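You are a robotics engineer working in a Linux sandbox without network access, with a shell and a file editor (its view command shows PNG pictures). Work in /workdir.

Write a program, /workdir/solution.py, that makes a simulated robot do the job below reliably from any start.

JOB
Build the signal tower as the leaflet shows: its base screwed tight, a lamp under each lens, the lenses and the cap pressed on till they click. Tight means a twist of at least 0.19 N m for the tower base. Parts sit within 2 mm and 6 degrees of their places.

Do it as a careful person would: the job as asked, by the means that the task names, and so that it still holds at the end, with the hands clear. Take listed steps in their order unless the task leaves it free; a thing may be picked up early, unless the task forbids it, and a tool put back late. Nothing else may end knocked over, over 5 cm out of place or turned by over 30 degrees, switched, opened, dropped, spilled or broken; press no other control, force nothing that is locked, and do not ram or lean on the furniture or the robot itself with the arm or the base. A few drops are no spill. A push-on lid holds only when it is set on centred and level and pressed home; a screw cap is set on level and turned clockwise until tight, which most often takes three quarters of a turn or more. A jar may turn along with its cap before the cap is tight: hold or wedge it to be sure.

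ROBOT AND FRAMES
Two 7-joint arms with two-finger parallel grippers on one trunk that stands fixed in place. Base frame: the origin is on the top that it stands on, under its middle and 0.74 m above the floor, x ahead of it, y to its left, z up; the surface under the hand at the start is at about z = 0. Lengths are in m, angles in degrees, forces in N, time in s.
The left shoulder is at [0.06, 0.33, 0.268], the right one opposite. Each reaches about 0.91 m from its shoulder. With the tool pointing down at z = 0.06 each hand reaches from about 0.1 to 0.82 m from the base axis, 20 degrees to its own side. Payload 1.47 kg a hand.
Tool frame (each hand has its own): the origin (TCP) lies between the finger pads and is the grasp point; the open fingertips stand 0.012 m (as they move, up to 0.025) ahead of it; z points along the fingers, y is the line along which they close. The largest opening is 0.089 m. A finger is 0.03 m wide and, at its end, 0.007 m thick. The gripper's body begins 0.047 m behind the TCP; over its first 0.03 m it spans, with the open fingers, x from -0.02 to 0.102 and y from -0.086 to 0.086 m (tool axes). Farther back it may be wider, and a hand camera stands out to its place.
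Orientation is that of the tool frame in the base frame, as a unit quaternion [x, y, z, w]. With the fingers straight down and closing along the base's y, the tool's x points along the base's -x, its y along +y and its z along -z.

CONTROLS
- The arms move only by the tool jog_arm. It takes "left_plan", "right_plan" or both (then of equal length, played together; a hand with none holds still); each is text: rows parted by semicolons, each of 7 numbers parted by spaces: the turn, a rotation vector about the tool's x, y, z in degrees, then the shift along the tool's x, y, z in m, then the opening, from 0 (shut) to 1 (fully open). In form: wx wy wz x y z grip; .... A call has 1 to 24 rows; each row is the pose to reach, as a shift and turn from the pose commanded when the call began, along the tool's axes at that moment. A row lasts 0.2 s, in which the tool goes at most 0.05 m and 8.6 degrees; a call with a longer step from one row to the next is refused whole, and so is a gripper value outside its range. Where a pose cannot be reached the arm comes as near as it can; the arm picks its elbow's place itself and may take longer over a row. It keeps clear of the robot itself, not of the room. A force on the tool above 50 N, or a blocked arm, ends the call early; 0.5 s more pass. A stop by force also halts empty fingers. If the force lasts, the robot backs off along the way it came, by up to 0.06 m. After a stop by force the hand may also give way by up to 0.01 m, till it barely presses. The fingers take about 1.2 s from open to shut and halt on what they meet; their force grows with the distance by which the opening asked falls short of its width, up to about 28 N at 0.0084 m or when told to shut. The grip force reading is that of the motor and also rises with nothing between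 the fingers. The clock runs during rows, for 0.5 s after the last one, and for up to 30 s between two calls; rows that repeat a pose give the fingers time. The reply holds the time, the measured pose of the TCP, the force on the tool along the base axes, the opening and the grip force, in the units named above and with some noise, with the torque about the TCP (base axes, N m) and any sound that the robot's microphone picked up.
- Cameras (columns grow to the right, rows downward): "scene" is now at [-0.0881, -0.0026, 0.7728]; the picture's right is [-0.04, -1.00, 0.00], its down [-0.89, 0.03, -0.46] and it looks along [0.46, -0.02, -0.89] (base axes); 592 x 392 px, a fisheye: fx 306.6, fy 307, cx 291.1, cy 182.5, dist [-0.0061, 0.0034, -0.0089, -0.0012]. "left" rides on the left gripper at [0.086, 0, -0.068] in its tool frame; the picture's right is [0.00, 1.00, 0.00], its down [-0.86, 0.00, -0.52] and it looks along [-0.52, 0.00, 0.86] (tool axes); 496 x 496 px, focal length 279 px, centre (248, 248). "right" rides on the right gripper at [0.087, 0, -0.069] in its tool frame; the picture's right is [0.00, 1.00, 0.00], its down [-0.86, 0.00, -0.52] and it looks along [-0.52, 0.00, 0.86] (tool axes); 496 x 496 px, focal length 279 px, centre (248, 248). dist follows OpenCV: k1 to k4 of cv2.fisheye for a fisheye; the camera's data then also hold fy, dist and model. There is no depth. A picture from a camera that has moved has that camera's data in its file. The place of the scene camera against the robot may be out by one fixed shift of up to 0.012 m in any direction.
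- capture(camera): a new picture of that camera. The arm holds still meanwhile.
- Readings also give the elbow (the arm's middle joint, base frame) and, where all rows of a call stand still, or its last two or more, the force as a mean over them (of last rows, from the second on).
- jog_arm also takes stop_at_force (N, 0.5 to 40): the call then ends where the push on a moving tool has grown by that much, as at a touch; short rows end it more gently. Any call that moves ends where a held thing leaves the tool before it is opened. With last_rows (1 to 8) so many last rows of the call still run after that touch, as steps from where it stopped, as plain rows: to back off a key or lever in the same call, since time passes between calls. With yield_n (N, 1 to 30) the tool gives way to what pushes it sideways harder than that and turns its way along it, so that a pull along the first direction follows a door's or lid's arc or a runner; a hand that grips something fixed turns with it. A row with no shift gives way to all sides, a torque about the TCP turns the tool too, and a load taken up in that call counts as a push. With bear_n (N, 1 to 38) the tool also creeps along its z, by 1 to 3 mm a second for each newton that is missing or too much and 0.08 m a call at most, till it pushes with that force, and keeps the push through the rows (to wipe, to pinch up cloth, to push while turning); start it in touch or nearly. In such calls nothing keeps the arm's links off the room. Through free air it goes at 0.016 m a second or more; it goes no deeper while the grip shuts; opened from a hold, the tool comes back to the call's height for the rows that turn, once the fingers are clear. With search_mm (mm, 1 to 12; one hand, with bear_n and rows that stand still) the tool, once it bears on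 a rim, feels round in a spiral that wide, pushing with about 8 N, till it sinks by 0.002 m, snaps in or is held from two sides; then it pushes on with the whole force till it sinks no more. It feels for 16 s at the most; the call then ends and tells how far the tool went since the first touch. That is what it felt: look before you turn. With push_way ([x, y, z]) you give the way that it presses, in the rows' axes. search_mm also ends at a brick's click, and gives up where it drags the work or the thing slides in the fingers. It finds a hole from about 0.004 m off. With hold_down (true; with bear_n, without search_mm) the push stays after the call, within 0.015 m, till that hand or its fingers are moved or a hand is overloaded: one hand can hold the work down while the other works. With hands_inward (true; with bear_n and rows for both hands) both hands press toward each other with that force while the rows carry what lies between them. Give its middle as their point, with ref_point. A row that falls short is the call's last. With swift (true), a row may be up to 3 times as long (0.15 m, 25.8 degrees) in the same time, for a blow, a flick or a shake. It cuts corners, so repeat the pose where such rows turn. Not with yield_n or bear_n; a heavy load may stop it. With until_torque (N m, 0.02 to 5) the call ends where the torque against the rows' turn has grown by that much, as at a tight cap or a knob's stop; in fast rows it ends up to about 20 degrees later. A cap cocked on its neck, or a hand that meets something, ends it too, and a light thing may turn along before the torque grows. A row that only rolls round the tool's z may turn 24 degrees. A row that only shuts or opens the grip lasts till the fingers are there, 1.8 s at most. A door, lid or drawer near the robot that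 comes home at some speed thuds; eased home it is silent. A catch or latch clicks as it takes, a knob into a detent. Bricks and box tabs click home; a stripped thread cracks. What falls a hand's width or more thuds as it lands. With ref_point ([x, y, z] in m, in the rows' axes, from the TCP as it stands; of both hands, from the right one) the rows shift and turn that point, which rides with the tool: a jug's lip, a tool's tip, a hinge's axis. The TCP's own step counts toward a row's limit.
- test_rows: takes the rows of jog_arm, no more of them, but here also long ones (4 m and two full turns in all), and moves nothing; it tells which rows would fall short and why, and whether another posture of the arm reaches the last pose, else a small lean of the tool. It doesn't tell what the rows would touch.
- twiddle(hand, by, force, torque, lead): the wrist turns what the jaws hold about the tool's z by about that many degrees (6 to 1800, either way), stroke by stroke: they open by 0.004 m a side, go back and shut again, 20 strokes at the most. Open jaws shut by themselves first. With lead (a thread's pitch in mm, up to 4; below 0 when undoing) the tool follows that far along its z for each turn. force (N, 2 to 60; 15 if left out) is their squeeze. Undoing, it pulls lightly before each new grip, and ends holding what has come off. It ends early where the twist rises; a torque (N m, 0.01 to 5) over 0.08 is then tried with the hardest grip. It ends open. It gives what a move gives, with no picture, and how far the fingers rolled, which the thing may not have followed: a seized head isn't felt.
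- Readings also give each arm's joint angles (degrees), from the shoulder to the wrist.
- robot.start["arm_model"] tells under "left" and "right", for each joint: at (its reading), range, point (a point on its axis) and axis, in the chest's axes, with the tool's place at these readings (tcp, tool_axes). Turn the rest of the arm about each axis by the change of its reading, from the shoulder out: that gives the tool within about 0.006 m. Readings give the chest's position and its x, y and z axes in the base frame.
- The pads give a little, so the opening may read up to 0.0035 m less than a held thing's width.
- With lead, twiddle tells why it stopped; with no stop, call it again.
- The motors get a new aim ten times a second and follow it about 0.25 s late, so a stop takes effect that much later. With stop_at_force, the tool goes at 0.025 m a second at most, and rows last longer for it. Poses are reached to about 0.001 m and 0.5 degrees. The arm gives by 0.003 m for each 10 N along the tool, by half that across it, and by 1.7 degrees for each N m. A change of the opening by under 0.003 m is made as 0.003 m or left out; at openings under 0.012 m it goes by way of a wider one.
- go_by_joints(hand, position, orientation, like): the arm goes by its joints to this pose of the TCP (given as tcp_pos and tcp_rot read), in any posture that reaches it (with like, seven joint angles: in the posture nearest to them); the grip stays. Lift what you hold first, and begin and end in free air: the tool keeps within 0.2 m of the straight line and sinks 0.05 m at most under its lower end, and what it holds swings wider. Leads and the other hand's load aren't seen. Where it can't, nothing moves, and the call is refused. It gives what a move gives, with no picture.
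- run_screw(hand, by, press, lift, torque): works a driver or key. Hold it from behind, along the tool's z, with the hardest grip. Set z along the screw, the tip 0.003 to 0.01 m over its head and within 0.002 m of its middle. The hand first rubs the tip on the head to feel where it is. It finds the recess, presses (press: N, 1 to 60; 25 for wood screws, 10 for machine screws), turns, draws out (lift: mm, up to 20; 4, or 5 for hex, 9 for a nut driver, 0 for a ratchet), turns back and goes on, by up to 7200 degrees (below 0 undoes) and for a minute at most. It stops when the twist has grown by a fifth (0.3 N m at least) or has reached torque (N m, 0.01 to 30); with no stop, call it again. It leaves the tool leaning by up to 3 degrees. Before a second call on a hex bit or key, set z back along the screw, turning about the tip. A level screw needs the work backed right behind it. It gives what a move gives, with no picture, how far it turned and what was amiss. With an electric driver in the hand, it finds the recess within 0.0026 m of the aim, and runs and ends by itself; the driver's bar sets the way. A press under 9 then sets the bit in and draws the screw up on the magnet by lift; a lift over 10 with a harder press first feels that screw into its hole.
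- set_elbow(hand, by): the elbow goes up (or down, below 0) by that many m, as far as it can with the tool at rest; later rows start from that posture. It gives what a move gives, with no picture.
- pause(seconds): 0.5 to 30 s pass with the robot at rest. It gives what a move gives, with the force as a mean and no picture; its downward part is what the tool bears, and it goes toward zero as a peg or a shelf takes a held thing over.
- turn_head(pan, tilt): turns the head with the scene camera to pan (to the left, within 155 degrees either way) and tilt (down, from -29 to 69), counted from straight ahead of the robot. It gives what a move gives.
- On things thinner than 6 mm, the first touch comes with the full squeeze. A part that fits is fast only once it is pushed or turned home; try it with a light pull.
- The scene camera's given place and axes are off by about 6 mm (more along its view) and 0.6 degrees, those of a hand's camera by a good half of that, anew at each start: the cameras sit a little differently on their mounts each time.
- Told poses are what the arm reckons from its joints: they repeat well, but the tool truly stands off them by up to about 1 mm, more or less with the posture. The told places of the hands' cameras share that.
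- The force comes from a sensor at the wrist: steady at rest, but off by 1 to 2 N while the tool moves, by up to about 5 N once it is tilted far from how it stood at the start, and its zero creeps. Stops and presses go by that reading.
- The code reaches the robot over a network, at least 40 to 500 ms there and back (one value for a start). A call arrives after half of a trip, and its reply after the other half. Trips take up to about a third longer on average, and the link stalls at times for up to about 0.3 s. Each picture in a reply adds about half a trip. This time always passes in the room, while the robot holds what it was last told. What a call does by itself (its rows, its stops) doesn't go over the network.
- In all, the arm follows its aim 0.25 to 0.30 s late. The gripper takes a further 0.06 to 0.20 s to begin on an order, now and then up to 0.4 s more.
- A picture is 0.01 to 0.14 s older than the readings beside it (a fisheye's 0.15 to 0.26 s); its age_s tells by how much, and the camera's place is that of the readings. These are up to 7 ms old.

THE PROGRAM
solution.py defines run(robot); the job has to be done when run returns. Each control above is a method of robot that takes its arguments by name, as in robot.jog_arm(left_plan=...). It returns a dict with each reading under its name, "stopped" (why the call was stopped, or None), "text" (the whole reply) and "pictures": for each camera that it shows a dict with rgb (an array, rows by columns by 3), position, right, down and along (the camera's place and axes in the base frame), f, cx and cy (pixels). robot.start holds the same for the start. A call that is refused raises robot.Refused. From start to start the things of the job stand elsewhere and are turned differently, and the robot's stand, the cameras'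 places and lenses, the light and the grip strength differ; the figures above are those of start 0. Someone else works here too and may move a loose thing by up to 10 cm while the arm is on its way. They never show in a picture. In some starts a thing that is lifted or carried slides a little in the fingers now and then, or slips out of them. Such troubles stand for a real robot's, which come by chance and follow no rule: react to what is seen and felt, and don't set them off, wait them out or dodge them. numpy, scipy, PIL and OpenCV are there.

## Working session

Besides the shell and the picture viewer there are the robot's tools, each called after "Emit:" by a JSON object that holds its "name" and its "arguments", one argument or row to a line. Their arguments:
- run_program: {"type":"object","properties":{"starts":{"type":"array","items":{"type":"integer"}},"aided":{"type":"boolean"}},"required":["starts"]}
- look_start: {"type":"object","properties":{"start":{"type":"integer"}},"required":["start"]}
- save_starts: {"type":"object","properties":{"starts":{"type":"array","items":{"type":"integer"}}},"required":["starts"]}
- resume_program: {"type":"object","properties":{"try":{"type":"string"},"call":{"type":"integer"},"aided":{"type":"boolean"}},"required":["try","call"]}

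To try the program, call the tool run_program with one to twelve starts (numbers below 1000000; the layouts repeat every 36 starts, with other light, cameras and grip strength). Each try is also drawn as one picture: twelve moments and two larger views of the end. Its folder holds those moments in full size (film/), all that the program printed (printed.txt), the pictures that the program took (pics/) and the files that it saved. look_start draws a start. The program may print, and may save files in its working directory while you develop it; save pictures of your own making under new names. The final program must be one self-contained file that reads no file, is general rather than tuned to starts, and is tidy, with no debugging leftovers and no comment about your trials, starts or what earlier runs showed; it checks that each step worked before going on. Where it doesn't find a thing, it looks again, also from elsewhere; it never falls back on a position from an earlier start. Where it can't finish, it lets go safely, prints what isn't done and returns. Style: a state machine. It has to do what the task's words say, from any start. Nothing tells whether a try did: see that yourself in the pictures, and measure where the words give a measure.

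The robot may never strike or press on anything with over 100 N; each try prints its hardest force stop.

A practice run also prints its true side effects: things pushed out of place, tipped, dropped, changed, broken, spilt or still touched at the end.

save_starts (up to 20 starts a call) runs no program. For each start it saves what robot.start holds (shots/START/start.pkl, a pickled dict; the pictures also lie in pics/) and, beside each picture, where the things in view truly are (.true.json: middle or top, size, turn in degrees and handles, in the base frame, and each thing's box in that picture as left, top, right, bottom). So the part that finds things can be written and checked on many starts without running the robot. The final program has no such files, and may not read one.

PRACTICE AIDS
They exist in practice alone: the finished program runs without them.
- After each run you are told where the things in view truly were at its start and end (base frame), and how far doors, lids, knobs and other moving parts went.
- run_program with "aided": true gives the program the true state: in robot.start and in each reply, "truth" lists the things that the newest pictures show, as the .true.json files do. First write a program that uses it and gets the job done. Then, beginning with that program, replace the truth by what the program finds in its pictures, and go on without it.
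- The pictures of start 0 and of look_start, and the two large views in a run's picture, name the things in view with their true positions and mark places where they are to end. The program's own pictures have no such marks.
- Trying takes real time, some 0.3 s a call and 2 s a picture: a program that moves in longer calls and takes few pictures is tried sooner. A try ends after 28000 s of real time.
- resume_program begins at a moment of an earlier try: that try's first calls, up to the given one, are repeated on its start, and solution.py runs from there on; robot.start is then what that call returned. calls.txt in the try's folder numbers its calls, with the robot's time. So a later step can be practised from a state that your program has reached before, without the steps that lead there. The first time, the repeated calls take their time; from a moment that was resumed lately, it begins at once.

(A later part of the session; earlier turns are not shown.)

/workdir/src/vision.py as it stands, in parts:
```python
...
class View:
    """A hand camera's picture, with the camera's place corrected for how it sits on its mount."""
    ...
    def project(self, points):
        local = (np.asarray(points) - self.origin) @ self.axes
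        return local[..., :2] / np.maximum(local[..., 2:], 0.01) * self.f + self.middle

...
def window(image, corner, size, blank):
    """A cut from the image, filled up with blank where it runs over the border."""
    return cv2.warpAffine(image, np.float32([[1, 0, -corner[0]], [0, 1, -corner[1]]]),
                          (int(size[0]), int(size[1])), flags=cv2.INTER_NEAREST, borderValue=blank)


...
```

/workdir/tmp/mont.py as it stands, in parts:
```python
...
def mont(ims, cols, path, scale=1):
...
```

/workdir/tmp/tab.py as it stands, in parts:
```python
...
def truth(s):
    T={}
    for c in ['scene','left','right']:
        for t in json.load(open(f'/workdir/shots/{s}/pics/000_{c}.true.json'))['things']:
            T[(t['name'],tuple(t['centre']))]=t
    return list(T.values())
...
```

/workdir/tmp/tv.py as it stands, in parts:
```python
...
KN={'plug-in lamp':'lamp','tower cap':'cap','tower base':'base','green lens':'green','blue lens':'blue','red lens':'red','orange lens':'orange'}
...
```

```bash
cd /workdir && cat tmp/tv.py tmp/lib0.py tmp/kin.py tmp/mont.py tmp/tab.py tmp/ba.py; cat solution.py
```

```text
import sys,pickle,time,glob; sys.path.insert(0,'/workdir/src'); sys.path.insert(0,'/workdir/tmp')
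from vision import *
from mont import mont
np.set_printoptions(suppress=True,precision=1,linewidth=220)
PAL=np.uint8([[150,120,80],[220,200,0],[0,0,0],[110,110,110],[255,255,255],[0,255,0],[0,0,255],[255,0,0],[255,128,0],[255,0,255]])
KN={'plug-in lamp':'lamp','tower cap':'cap','tower base':'base','green lens':'green','blue lens':'blue','red lens':'red','orange lens':'orange'}
def overlay(v,parts,foot,cls=False):
    im=(PAL[v.sorts] if cls else v.rgb).copy()
    for p in parts:
        h=cv2.convexHull(v.project(p.outline()).astype(np.int32)); cv2.polylines(im,[h],True,(255,0,255),1)
        u=v.project(p.centre).astype(int); cv2.putText(im,f"{p.kind[:3]}{'' if p.upright else 'L' if p.lying else 'I'}{p.quality:.2f}",(u[0]+8,u[1]-8),0,0.4,(0,255,255),1)
    if foot: cv2.polylines(im,[v.project(foot.plate()).astype(np.int32)],True,(0,255,0),1)
    return im
def score(v,parts,T,tag):
    out=[]; used=set()
    for t in T:
        if t['name'] not in KN: continue
        c=np.array(t['centre']); k=KN[t['name']]
        m=[p for p in parts if apart(p.centre,c)<0.012]
        vis=v.shows(np.vstack([circle(c+[0,0,dz],t['size'][0]/2) for dz in(-t['size'][2]/2,t['size'][2]/2)])).all() and np.linalg.norm(c-v.origin)<1.8*v.origin[2]
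        if not m:
            if vis: out.append(f'MISS {k}')
            continue
        p=m[0]; used.add(id(p))
        if (p.kind!=k and p.kind!='lens') or p.upright!=(t['tilt']<10): out.append(f'WRONG {k}->{p.kind} {p.axis} q{p.quality:.2f} vis{vis}')
    out+=[f'FALSE {p.kind} {p.centre*1000} q{p.quality:.2f}' for p in parts if id(p) not in used]
    if out: print(tag,out)
    return out
if __name__=='__main__':
    ims=[]; t0=time.time(); n=0
    for s in (2,4,8,22,29):
        T=pickle.load(open(f'/workdir/runs/012_start{s}/truth.pkl','rb'))
        for fn in sorted(glob.glob(f'/workdir/runs/012_start{s}/d_*_[sf]*.pkl')):
            v=View(pickle.load(open(fn,'rb'))['pic'],np.zeros(6),0.089)
            f=find_foot(v); P=find_parts(v,f,STUD_TOP); n+=1
            if score(v,P,T,(s,fn[-12:-4],f is not None)): ims+=[overlay(v,P,f),overlay(v,P,f,1)]
    print((time.time()-t0)/n,n)
    if ims: mont(ims[:12],4,'/workdir/tmp/a.png')
import numpy as np, cv2, pickle
from scipy.spatial.transform import Rotation as Rot

def down(yaw=0.0, pitch=0.0, roll=0.0):
    R0 = np.diag([-1.0, 1.0, -1.0])
    return Rot.from_euler('z', yaw, degrees=True).as_matrix() @ Rot.from_euler('y', pitch, degrees=True).as_matrix() @ Rot.from_euler('x', roll, degrees=True).as_matrix() @ R0

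class Bot:
    def __init__(s, robot):
        s.r = robot; s.last = robot.start; s.grip = {'left':1.0,'right':1.0}; s.n=0
    def pose(s, h):
        return np.array(s.last[h+'_tcp_pos']), Rot.from_quat(s.last[h+'_tcp_rot']).as_matrix()
    def call(s, name, show=False, **k):
        r = getattr(s.r, name)(**k)
        if 'left_tcp_pos' in r: s.last = r
        if show: print('>>', name, {a:b for a,b in k.items() if 'plan' not in a}, '\n', r['text'], list(r), list(r.get('pictures',{})))
        return r
    def brief(s, h, tag=''):
        l=s.last
        print(tag, 't',l['time_s'],'p',l[h+'_tcp_pos'],'F',l[h+'_ft_force'],'T',l[h+'_wrist_torque'],'gap',l[h+'_finger_gap'],l[h+'_gripper_force'],'stop',bool(l['stopped']), [x[:260] for x in l['text'].split('\n') if not x.startswith(('left_','right_','chest','head','time_s','left joints allow','right joints allow'))])
    def move(s, h, p=None, R=None, grip=None, step=0.04, astep=8.0, hold=0, **k):
        p0, R0 = s.pose(h)
        p = p0 if p is None else np.array(p, float); R = R0 if R is None else R
        if grip is not None: s.grip[h]=grip
        while True:
            p0, R0 = s.pose(h)
            d = R0.T @ (p-p0); w = Rot.from_matrix(R0.T @ R).as_rotvec(degrees=True)
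            n = max(1, int(np.ceil(max(np.linalg.norm(d)/step, np.linalg.norm(w)/astep))))
            m = min(n, 24-hold)
            rows = [np.r_[w*(i+1)/n, d*(i+1)/n, s.grip[h]] for i in range(m)]
            if m==n: rows += [rows[-1]]*hold
            s.call('jog_arm', **{h+'_plan': ';'.join(' '.join('%.5f'%v for v in r) for r in rows)}, **k)
            if m==n or s.last['stopped']: return s.last
    def shot(s, cam, name):
        r = s.call('capture', camera=cam)
        p = r['pictures'][cam]
        cv2.imwrite(name+'.png', p['rgb'][...,::-1])
        pickle.dump(dict(pic=p, truth=r.get('truth'), reply={k:v for k,v in s.last.items() if k not in ('pictures',)}), open(name+'.pkl','wb'))
        return p
    def aim(s, h, target, dist, R):
        cam = np.array([0.086,0,-0.068]); al=np.array([-0.52,0,0.86]); al/=np.linalg.norm(al)
        return np.array(target) - R@(cam+al*dist)
    def fine(s, h, p, R, n=2):
        s.move(h,p,R,hold=2)
        for i in range(n):
            s.move(h,p,R,hold=2)
    def setgrip(s,h,g,n=1):
        s.grip[h]=g
        return s.call('jog_arm', **{h+'_plan':';'.join(['0 0 0 0 0 0 %.4f'%g]*n)})
    def rows(s,h,rows,**k):
        return s.call('jog_arm', **{h+'_plan':';'.join(' '.join('%.5f'%v for v in list(r)+[s.grip[h]]) for r in rows)},**k)
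def tr(T,name):
    return [t for t in T if t['name']==name]
def show_truth(r,names=('foot','base','lamp','lens','cap')):
    for t in r['truth']:
        if any(n in t['name'] for n in names) and 'tray' not in t['name']: print('     ',t['name'],t['centre'],t['yaw'],t['tilt'],t['foot_top_z'],{k:v for k,v in t.items() if k not in ('name','centre','yaw','tilt','foot_top_z','size','box')})
def st(b,h,names):
    T=b.call('capture',camera=h)['truth']
    return [(t['name'][-9:],t['centre'],t['tilt']) for t in T if any(n in t['name'] for n in names) and 'tray' not in t['name'] and abs(t['centre'][0]-0.336)<0.03 and abs(t['centre'][1]+0.043)<0.03]
def short(b,h,tag):
    l=b.last
    print(tag,l[h+'_tcp_pos'],l[h+'_ft_force'],l[h+'_finger_gap'],[x[:160] for x in l['text'].split('\n') if not x.startswith(('left_','right_','chest','head','time_s','left joints allow','right joints allow'))])
import pickle,numpy as np
from scipy.spatial.transform import Rotation as Rot
from scipy.optimize import least_squares
M=pickle.load(open('/workdir/shots/0/start.pkl','rb'))['arm_model']
def fk(h,q):
    m=M[h]; R=np.eye(3); t=np.array([0,0,0.268]); pts=[]
    for a,p,d in zip(m['axis'],m['point'],np.radians(np.array(q)-m['at'])):
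        p=np.array(p); pts.append(R@p+t)
        Q=Rot.from_rotvec(np.array(a)/np.linalg.norm(a)*d).as_matrix()
        t=t+R@(p-Q@p); R=R@Q
    return R@m['tcp']+t, R@np.array(m['tool_axes']).T, pts
def ori(psi,pitch=0):
    return Rot.from_euler('z',psi,degrees=True).as_matrix()@np.diag([1.,-1,-1])@Rot.from_euler('y',pitch,degrees=True).as_matrix()
def ik(h,p,R,q0,w=1e-5):
    lo,hi=np.array(M[h]['range']).T
    def f(q):
        a,b,_=fk(h,q); return np.r_[a-p,0.2*Rot.from_matrix(b@R.T).as_rotvec(),w*(q-q0)]
    s=least_squares(f,np.clip(q0,lo+1,hi-1),bounds=(lo,hi)); return s.x,np.linalg.norm(s.fun[:6])
if __name__=='__main__':
    np.set_printoptions(suppress=True,precision=3,linewidth=200)
    for p in [(0.167,0.304),(0.174,0.276),(0.183,0.33),(0.143,0.232),(0.22,0.31)]:
      for z in (0.034,0.10):
        for q0 in ([60,-90,-60,170,-60,100,0],[-60,-90,60,170,60,100,0],[10,0,0,170,0,0,0]):
            q,e=ik('left',np.r_[p,z],ori(0),np.array(q0,float)); print(p,z,q.round(0),round(e,4),fk('left',q)[2][3])
    for h,s in(('left',1),('right',-1)):
      for psi in (0,-60*s,-90*s):
        q,e=ik(h,np.r_[0.33,0.3*s,0.30],ori(psi),np.array([40,-40,-20,130,-15,85,0.])); print(h,psi,q.round(0),round(e,4),fk(h,q)[2][3])
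import sys, pickle, numpy as np, cv2
def mont(ims, cols, path, scale=1):
    h=max(i.shape[0] for i in ims); w=max(i.shape[1] for i in ims)
    rows=(len(ims)+cols-1)//cols
    M=np.zeros((rows*h,cols*w,3),np.uint8)
    for k,i in enumerate(ims):
        M[k//cols*h:k//cols*h+i.shape[0],k%cols*w:k%cols*w+i.shape[1]]=i
    if scale!=1: M=cv2.resize(M,None,fx=scale,fy=scale,interpolation=cv2.INTER_CUBIC)
    cv2.imwrite(path,M[...,::-1])
import json
def truth(s):
    T={}
    for c in ['scene','left','right']:
        for t in json.load(open(f'/workdir/shots/{s}/pics/000_{c}.true.json'))['things']:
            T[(t['name'],tuple(t['centre']))]=t
    return list(T.values())
if __name__=='__main__':
  for s in range(36):
    o=[]
    for t in truth(s):
        n=t['name']
        if 'box' in n or 'tray' in n: continue
        sh={'weighted tower foot':'F','plug-in lamp':'l','tower base':'B','tower cap':'C','signal tower leaflet':'LF'}.get(n,n[:3])
        c=[round(v*1000) for v in t['centre']]
        o.append(f"{sh}{c[0]},{c[1]},{c[2]}"+(f"*T{t['tilt']}y{t['yaw']}" if t.get('tilt') else '')+(f"y{t['yaw']:.0f}" if sh=='LF' else ''))
    print(s,' '.join(o))
import pickle,numpy as np,cv2
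from scipy.optimize import least_squares
from scipy.spatial.transform import Rotation as Rot
np.set_printoptions(suppress=True,precision=2,linewidth=220)
def cam(p,c):
    R=np.stack([p['right'],p['down'],p['along']],1); u,_,vt=np.linalg.svd(R); R=u@vt
    return p['position']+R@c[:3], R@Rot.from_rotvec(c[3:]).as_matrix()
def proj(p,P,c=np.zeros(6)):
    C,R=cam(p,c); d=(np.array(P)-C)@R
    return d[...,:2]/d[...,2:]*p['f']+[p['cx']-.5,p['cy']-.5]
def blob(p,P):
    g=np.mgrid[-40:41,-40:41]*0.0003
    W=np.stack([P[0]+g[0],P[1]+g[1],P[2]+0*g[0]],-1); uv=proj(p,W).astype(np.float32)
    if uv.min()<0 or uv.max()>495: return None
    im=cv2.remap(p['rgb'],uv[...,0],uv[...,1],cv2.INTER_LINEAR).astype(float)
    v=im.mean(2); lo=np.median(v); hi=np.percentile(v[20:60,20:60],95)
    if hi<1.5*lo: return None
    m=(v>(lo+hi)/2).astype(np.uint8); n,l,st,ce=cv2.connectedComponentsWithStats(m)
    k=[i for i in range(1,n) if 500<st[i,4]<1100 and st[i,2]<42 and st[i,3]<42]
    if len(k)!=1: return None
    cx,cy=ce[k[0]]
    return proj(p,[P[0]+(cy-40)*.0003,P[1]+(cx-40)*.0003,P[2]]), np.sqrt(st[k[0],4]/np.pi)*.3
for s in (2,4,8,22,29):
    T=pickle.load(open(f'../runs/012_start{s}/truth.pkl','rb')); F=[t for t in T if 'foot' in t['name']][0]
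    for h in ('left','right'):
        obs=[]
        def bolt(x,y,a,r,z,k): return np.array([x+r*np.cos(a+np.pi/4+k*np.pi/2),y+r*np.sin(a+np.pi/4+k*np.pi/2),z])
        for n in ['s0','s2','f0','f1','f2','f3']:
            p=pickle.load(open(f'../runs/012_start{s}/d_{h}_{n}.pkl','rb'))['pic']
            for k in range(4):
                b=blob(p,bolt(*F['centre'][:2],np.radians(F['yaw']),0.078,0.013,k))
                if b is not None: obs.append((p,k,b[0],b[1],n))
        def res(x):
            return np.r_[np.concatenate([proj(p,bolt(*x[6:11],k),x[:6])-uv for p,k,uv,_,_ in obs]),x[:3]/0.003*0.2,x[3:6]/0.006*.2]
        r=least_squares(res,np.r_[np.zeros(6),F['centre'][:2],np.radians(F['yaw']),0.078,0.013],loss='soft_l1',f_scale=0.5,x_scale='jac')
        x=r.x; Rc=np.array([[0,-.857,-.516],[1,0,0],[0,-.516,.857]])
        print(s,h,len(obs),'rms %.2f'%np.sqrt(np.mean(r.fun[:-6]**2)),'t(tool)',Rc@x[:3]*1000,'rot',np.degrees(x[3:6]),'foot err',(x[6:8]-F['centre'][:2])*1000,'r %.2f z %.2f'%(x[9]*1000,x[10]*1000),'br %.2f'%np.mean([o[3] for o in obs]))
import numpy as np, cv2, pickle
from scipy.spatial.transform import Rotation as Rot

def down(yaw=0.0, pitch=0.0, roll=0.0):
    R0 = np.diag([-1.0, 1.0, -1.0])
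    return Rot.from_euler('z', yaw, degrees=True).as_matrix() @ Rot.from_euler('y', pitch, degrees=True).as_matrix() @ Rot.from_euler('x', roll, degrees=True).as_matrix() @ R0

class Bot:
    def __init__(s, robot):
        s.r = robot; s.last = robot.start; s.grip = {'left':1.0,'right':1.0}; s.n=0
    def pose(s, h):
        return np.array(s.last[h+'_tcp_pos']), Rot.from_quat(s.last[h+'_tcp_rot']).as_matrix()
    def call(s, name, show=False, **k):
        r = getattr(s.r, name)(**k)
        if 'left_tcp_pos' in r: s.last = r
        if show: print('>>', name, {a:b for a,b in k.items() if 'plan' not in a}, '\n', r['text'], list(r), list(r.get('pictures',{})))
        return r
    def brief(s, h, tag=''):
        l=s.last
        print(tag, 't',l['time_s'],'p',l[h+'_tcp_pos'],'F',l[h+'_ft_force'],'T',l[h+'_wrist_torque'],'gap',l[h+'_finger_gap'],l[h+'_gripper_force'],'stop',bool(l['stopped']), [x[:260] for x in l['text'].split('\n') if not x.startswith(('left_','right_','chest','head','time_s','left joints allow','right joints allow'))])
    def move(s, h, p=None, R=None, grip=None, step=0.04, astep=8.0, hold=0, **k):
        p0, R0 = s.pose(h)
        p = p0 if p is None else np.array(p, float); R = R0 if R is None else R
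        if grip is not None: s.grip[h]=grip
        while True:
            p0, R0 = s.pose(h)
            d = R0.T @ (p-p0); w = Rot.from_matrix(R0.T @ R).as_rotvec(degrees=True)
            n = max(1, int(np.ceil(max(np.linalg.norm(d)/step, np.linalg.norm(w)/astep))))
            m = min(n, 24-hold)
            rows = [np.r_[w*(i+1)/n, d*(i+1)/n, s.grip[h]] for i in range(m)]
            if m==n: rows += [rows[-1]]*hold
            s.call('jog_arm', **{h+'_plan': ';'.join(' '.join('%.5f'%v for v in r) for r in rows)}, **k)
            if m==n or s.last['stopped']: return s.last
    def shot(s, cam, name):
        r = s.call('capture', camera=cam)
        p = r['pictures'][cam]
        cv2.imwrite(name+'.png', p['rgb'][...,::-1])
        pickle.dump(dict(pic=p, truth=r.get('truth'), reply={k:v for k,v in s.last.items() if k not in ('pictures',)}), open(name+'.pkl','wb'))
        return p
    def aim(s, h, target, dist, R):
        cam = np.array([0.086,0,-0.068]); al=np.array([-0.52,0,0.86]); al/=np.linalg.norm(al)
        return np.array(target) - R@(cam+al*dist)
    def fine(s, h, p, R, n=2):
        s.move(h,p,R,hold=2)
        for i in range(n):
            s.move(h,p,R,hold=2)
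    def setgrip(s,h,g,n=1):
        s.grip[h]=g
        return s.call('jog_arm', **{h+'_plan':';'.join(['0 0 0 0 0 0 %.4f'%g]*n)})
    def rows(s,h,rows,**k):
        return s.call('jog_arm', **{h+'_plan':';'.join(' '.join('%.5f'%v for v in list(r)+[s.grip[h]]) for r in rows)},**k)
def tr(T,name):
    return [t for t in T if t['name']==name]
def show_truth(r,names=('foot','base','lamp','lens','cap')):
    for t in r['truth']:
        if any(n in t['name'] for n in names) and 'tray' not in t['name']: print('     ',t['name'],t['centre'],t['yaw'],t['tilt'],t['foot_top_z'],{k:v for k,v in t.items() if k not in ('name','centre','yaw','tilt','foot_top_z','size','box')})
def st(b,h,names):
    T=b.call('capture',camera=h)['truth']
    return [(t['name'][-9:],t['centre'],t['tilt']) for t in T if any(n in t['name'] for n in names) and 'tray' not in t['name'] and abs(t['centre'][0]-0.336)<0.03 and abs(t['centre'][1]+0.043)<0.03]
def short(b,h,tag):
    l=b.last
    print(tag,l[h+'_tcp_pos'],l[h+'_ft_force'],l[h+'_finger_gap'],[x[:160] for x in l['text'].split('\n') if not x.startswith(('left_','right_','chest','head','time_s','left joints allow','right joints allow'))])
def run(robot):
    b = Bot(robot)
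    LOG=open('log.txt','w')
    T={}
    def note(r):
        for t in r: T[(t['name'],tuple(t['centre']))]=t
    note(robot.start['truth'])
    def go(h,p,R,name):
        b.move(h,p,R,hold=2)
        e=np.linalg.norm(b.pose(h)[0]-p)
        print(name,round(e,4),b.last[h+'_joint angles'],[x[:200] for x in b.last['text'].split('\n') if not x.startswith(('left_','right_','chest','head','time_s'))],file=LOG)
        b.shot(h,'d_'+name)
    b.move('right',[0.30,-0.36,0.28]); b.move('left',[0.30,0.36,0.28])
    F=np.array([t['centre'] for t in T.values() if 'foot' in t['name']][0])*[1,1,0]
    for h,s in (('left',1),('right',-1)):
        go(h,[0.27,0.22*s,0.30],down(),h+'_s0')
        go(h,[0.36,0.26*s,0.27],down(0,15),h+'_s1')
        go(h,[0.25,0.10*s,0.27],down(0,10),h+'_s2')
        for k,(yaw,dx,z) in enumerate([(0,0,0.16),(-70*s,0.0,0.11),(-120*s,-0.04,0.13),(30*s,0.0,0.10)]):
            R=down(yaw)
            go(h,F+[0,0,z]+R@[dx,0,0],R,f'{h}_f{k}')
        b.move(h,F+[0,0,0.14],down())
        names=['tower base','tower cap','plug-in lamp'] if s>0 else ['green lens','orange lens']
        for k,t in enumerate([t for t in T.values() if t['name'] in names]):
            c=np.array(t['centre'])*[1,1,0]
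            if c[0]<0.22: R=down(80*s)
            else: R=down()
            go(h,c+[0,0,0.10]+R@[-0.05,0,0],R,f'{h}_p{k}')
        b.move(h,[0.33,0.2*s,0.2],down()); b.move(h,[0.30,0.36*s,0.28])
    pickle.dump(list(T.values()),open('truth.pkl','wb'))
```

View /workdir/start0/pics/000_scene.png

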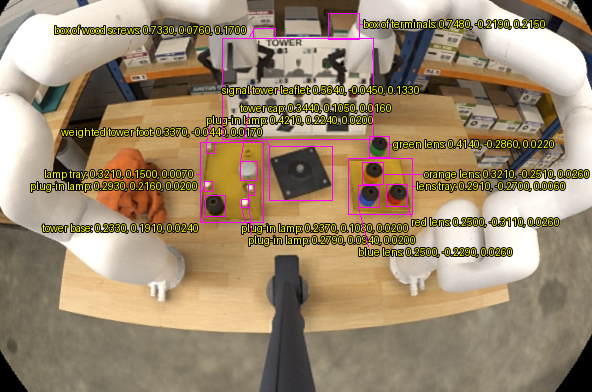

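View /workdir/tmp/a.png

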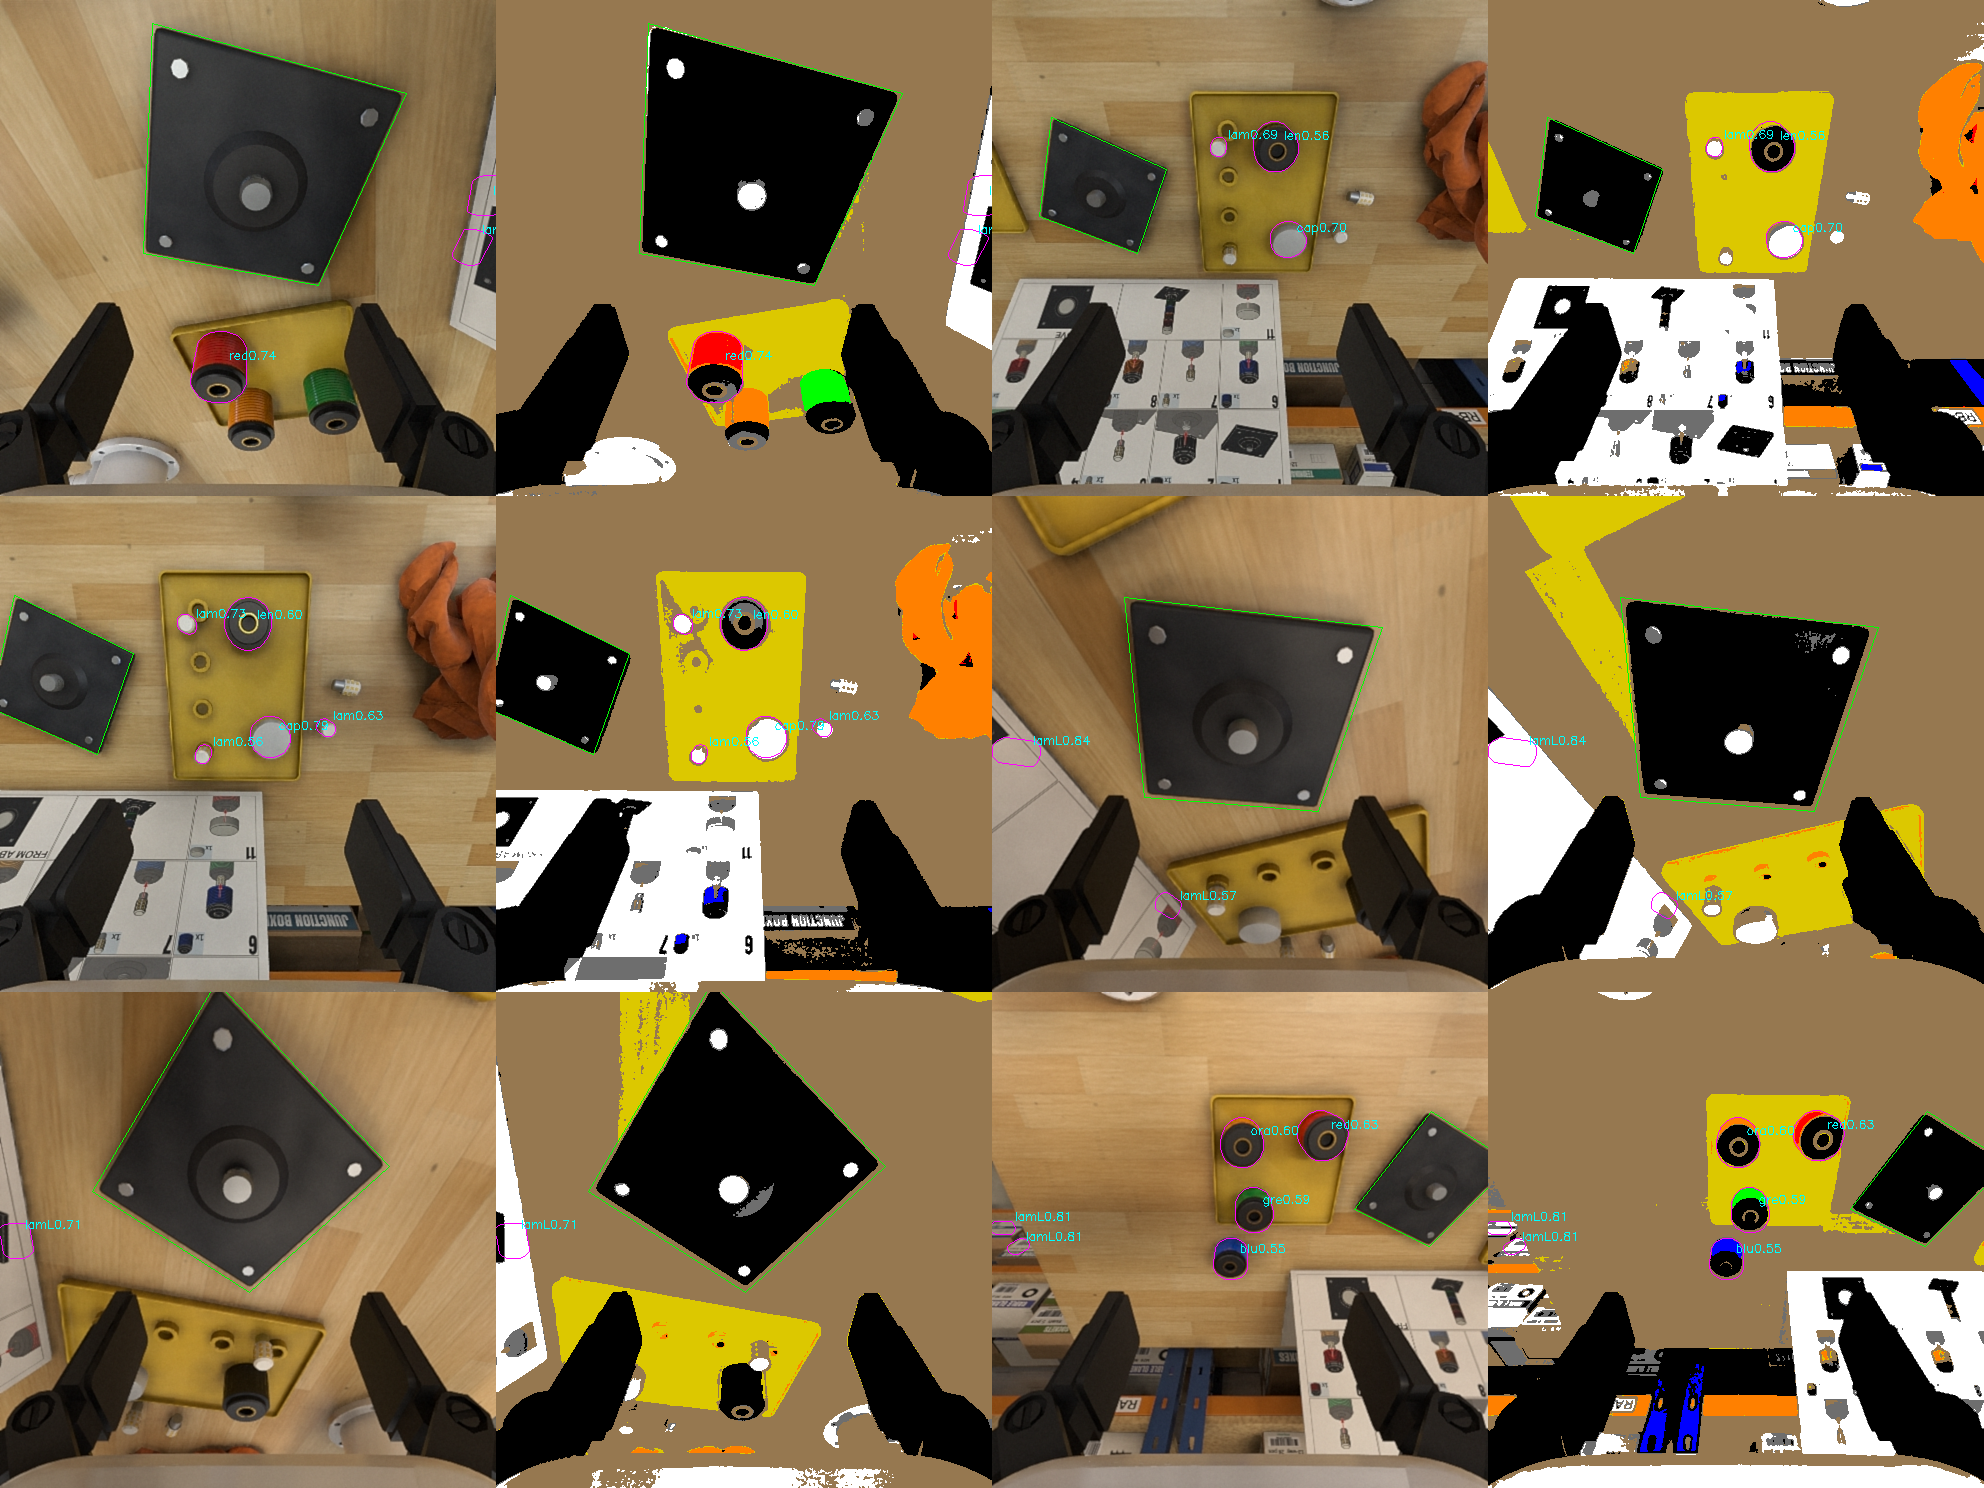

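```bash
cd /workdir && cat > tmp/crops.py <<'E'
import sys,pickle,glob; sys.path.insert(0,'/workdir/src'); sys.path.insert(0,'/workdir/tmp')
from vision import *
from mont import mont
from tv import KN
ims=[]
for s in (2,4,8,22,29):
    T=pickle.load(open(f'/workdir/runs/012_start{s}/truth.pkl','rb'))
    row=[]
    for fn in ['left_s0','left_s1']:
        v=View(pickle.load(open(f'/workdir/runs/012_start{s}/d_{fn}.pkl','rb'))['pic'],np.zeros(6),0.089)
        for t in T:
            if t['name'] in ('plug-in lamp','tower cap','tower base'):
                u=v.project(np.array(t['centre'])).astype(int)
                row.append(cv2.resize(window(v.rgb,u-32,(64,64),0),None,fx=2.5,fy=2.5,interpolation=cv2.INTER_CUBIC))
    ims+=(row+[row[0]*0]*12)[:12]
mont(ims,12,'/workdir/tmp/a.png')
E
python3 tmp/crops.py
```

```text
(no output)
```

View /workdir/tmp/a.png

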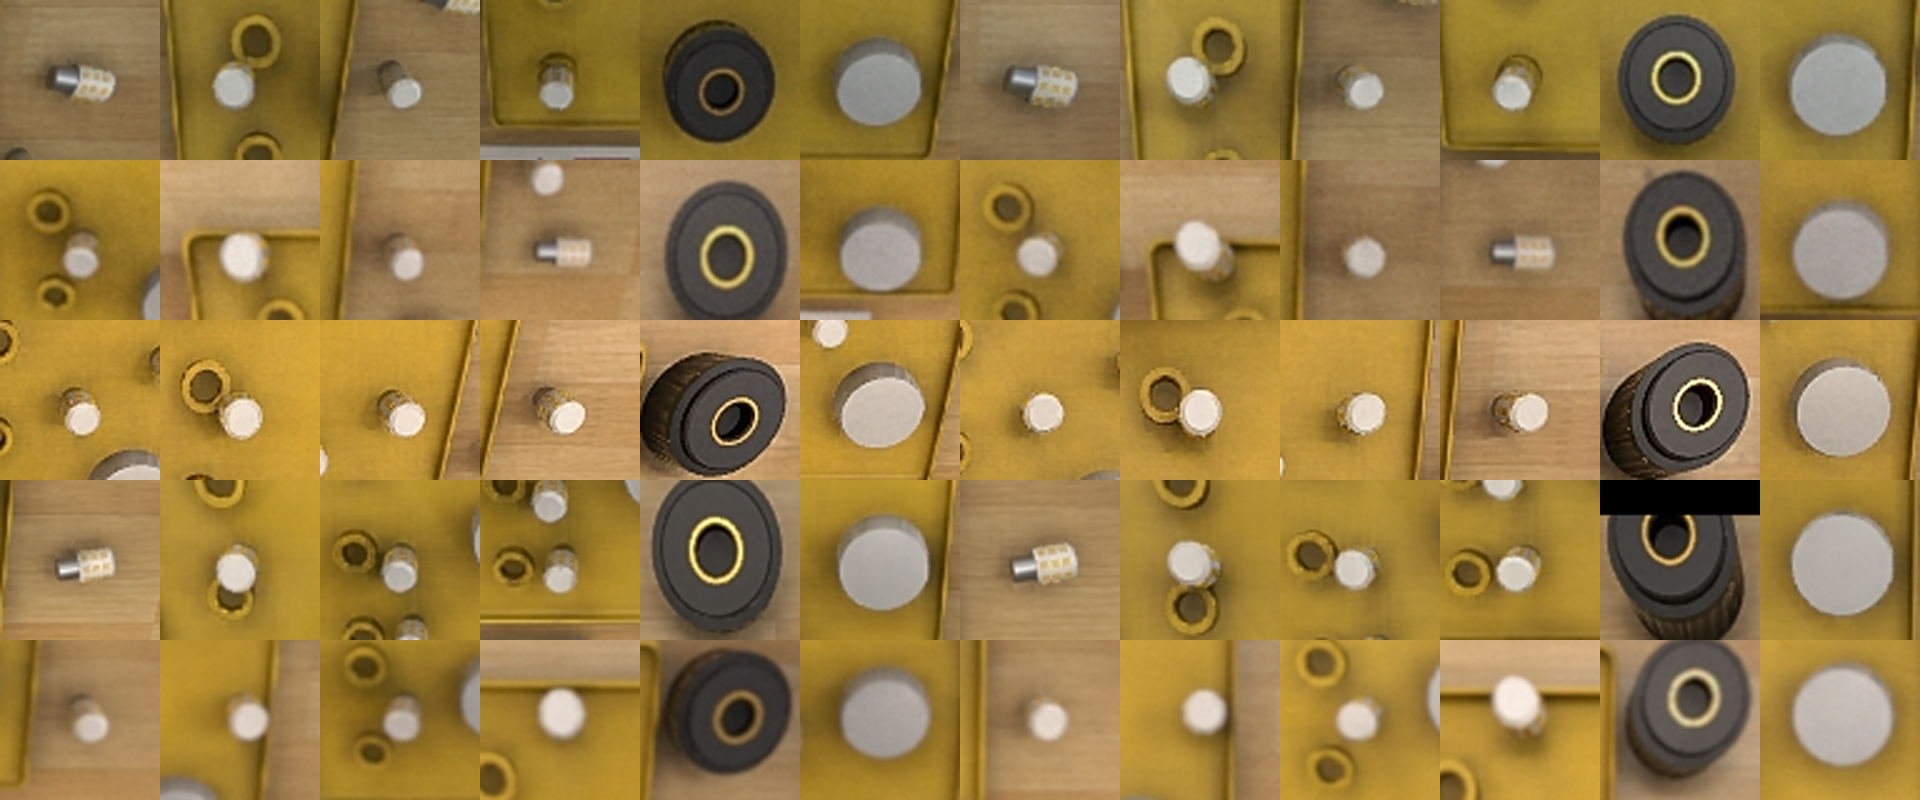

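```bash
cd /workdir && ls runs/005_start0 runs/009_start0 runs/004_start0 | tr '\n' ' '; cat > tmp/m2.py <<'E'
import sys,pickle,glob; sys.path.insert(0,'/workdir/tmp')
from mont import mont
fs=sorted(glob.glob('/workdir/runs/005_start0/x_*.pkl'))[:4]+sorted(glob.glob('/workdir/runs/009_start0/x_*.pkl'))[:8]
print(fs)
mont([pickle.load(open(f,'rb'))['pic']['rgb'] for f in fs],4,'/workdir/tmp/a.png')
E
python3 tmp/m2.py; python3 tmp/tab.py | awk '{for(i=1;i<=NF;i++) if($i ~ /^LF/) printf "%s:%s ",$1,$i}'
```

```text
runs/004_start0: calls.txt film film.png pics printed.txt solution.py x_base.pkl x_base.png x_cap.pkl x_cap.png x_foot.pkl x_foot.png x_lamp.pkl x_lamp.png x_leaf0.pkl x_leaf0.png x_leaf1.pkl x_leaf1.png x_leaf2.pkl x_leaf2.png x_leaf3.pkl x_leaf3.png x_leaf4.pkl x_leaf4.png x_leaf5.pkl x_leaf5.png x_lens.pkl x_lens.png x_lens2.pkl x_lens2.png  runs/005_start0: calls.txt film film.png pics printed.txt solution.py x_b0.pkl x_b0.png x_b1.pkl x_b1.png x_b2.pkl x_b2.png x_b3.pkl x_b3.png  runs/009_start0: calls.txt film film.png pics printed.txt solution.py x_0.pkl x_0.png x_1.pkl x_1.png x_2.pkl x_2.png x_3.pkl x_3.png x_4.pkl x_4.png x_5.pkl x_5.png x_6.pkl x_6.png x_7.pkl x_7.png ['/workdir/runs/005_start0/x_b0.pkl', '/workdir/runs/005_start0/x_b1.pkl', '/workdir/runs/005_start0/x_b2.pkl', '/workdir/runs/005_start0/x_b3.pkl', '/workdir/runs/009_start0/x_0.pkl', '/workdir/runs/009_start0/x_1.pkl', '/workdir/runs/009_start0/x_2.pkl', '/workdir/runs/009_start0/x_3.pkl', '/workdir/runs/009_start0/x_4.pkl', '/workdir/runs/009_start0/x_5.pkl', '/workdir/runs/009_start0/x_6.pkl', '/workdir/runs/009_start0/x_7.pkl']
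0:LF564,-45,133y-90 1:LF561,-60,133y-90 2:LF560,74,133y-90 3:LF569,-73,133y-90 4:LF558,20,133y-90 5:LF570,11,133y-90 6:LF564,2,133y-91 7:LF561,-10,133y-90 8:LF569,79,133y-91 9:LF561,-10,133y-90 10:LF511,40,133y-90 11:LF565,-22,133y-91 12:LF561,-110,133y-90 14:LF569,-26,133y-91 15:LF562,-47,133y-90 16:LF566,5,133y-89 17:LF561,-110,133y-90 18:LF561,-10,133y-90 19:LF561,-10,133y-90 20:LF561,-10,133y-90 21:LF571,74,133y-90 22:LF561,-10,133y-90 23:LF561,90,133y-90 24:LF561,-10,133y-90 25:LF511,40,133y-90 26:LF566,5,133y-89 27:LF565,-25,133y-90 28:LF512,34,133y-89 29:LF561,-10,133y-90 30:LF561,-10,133y-90 31:LF561,-10,133y-90 32:LF561,8,133y-91 33:LF561,-10,133y-90 34:LF564,76,133y-91 35:LF561,-10,133y-90 
```

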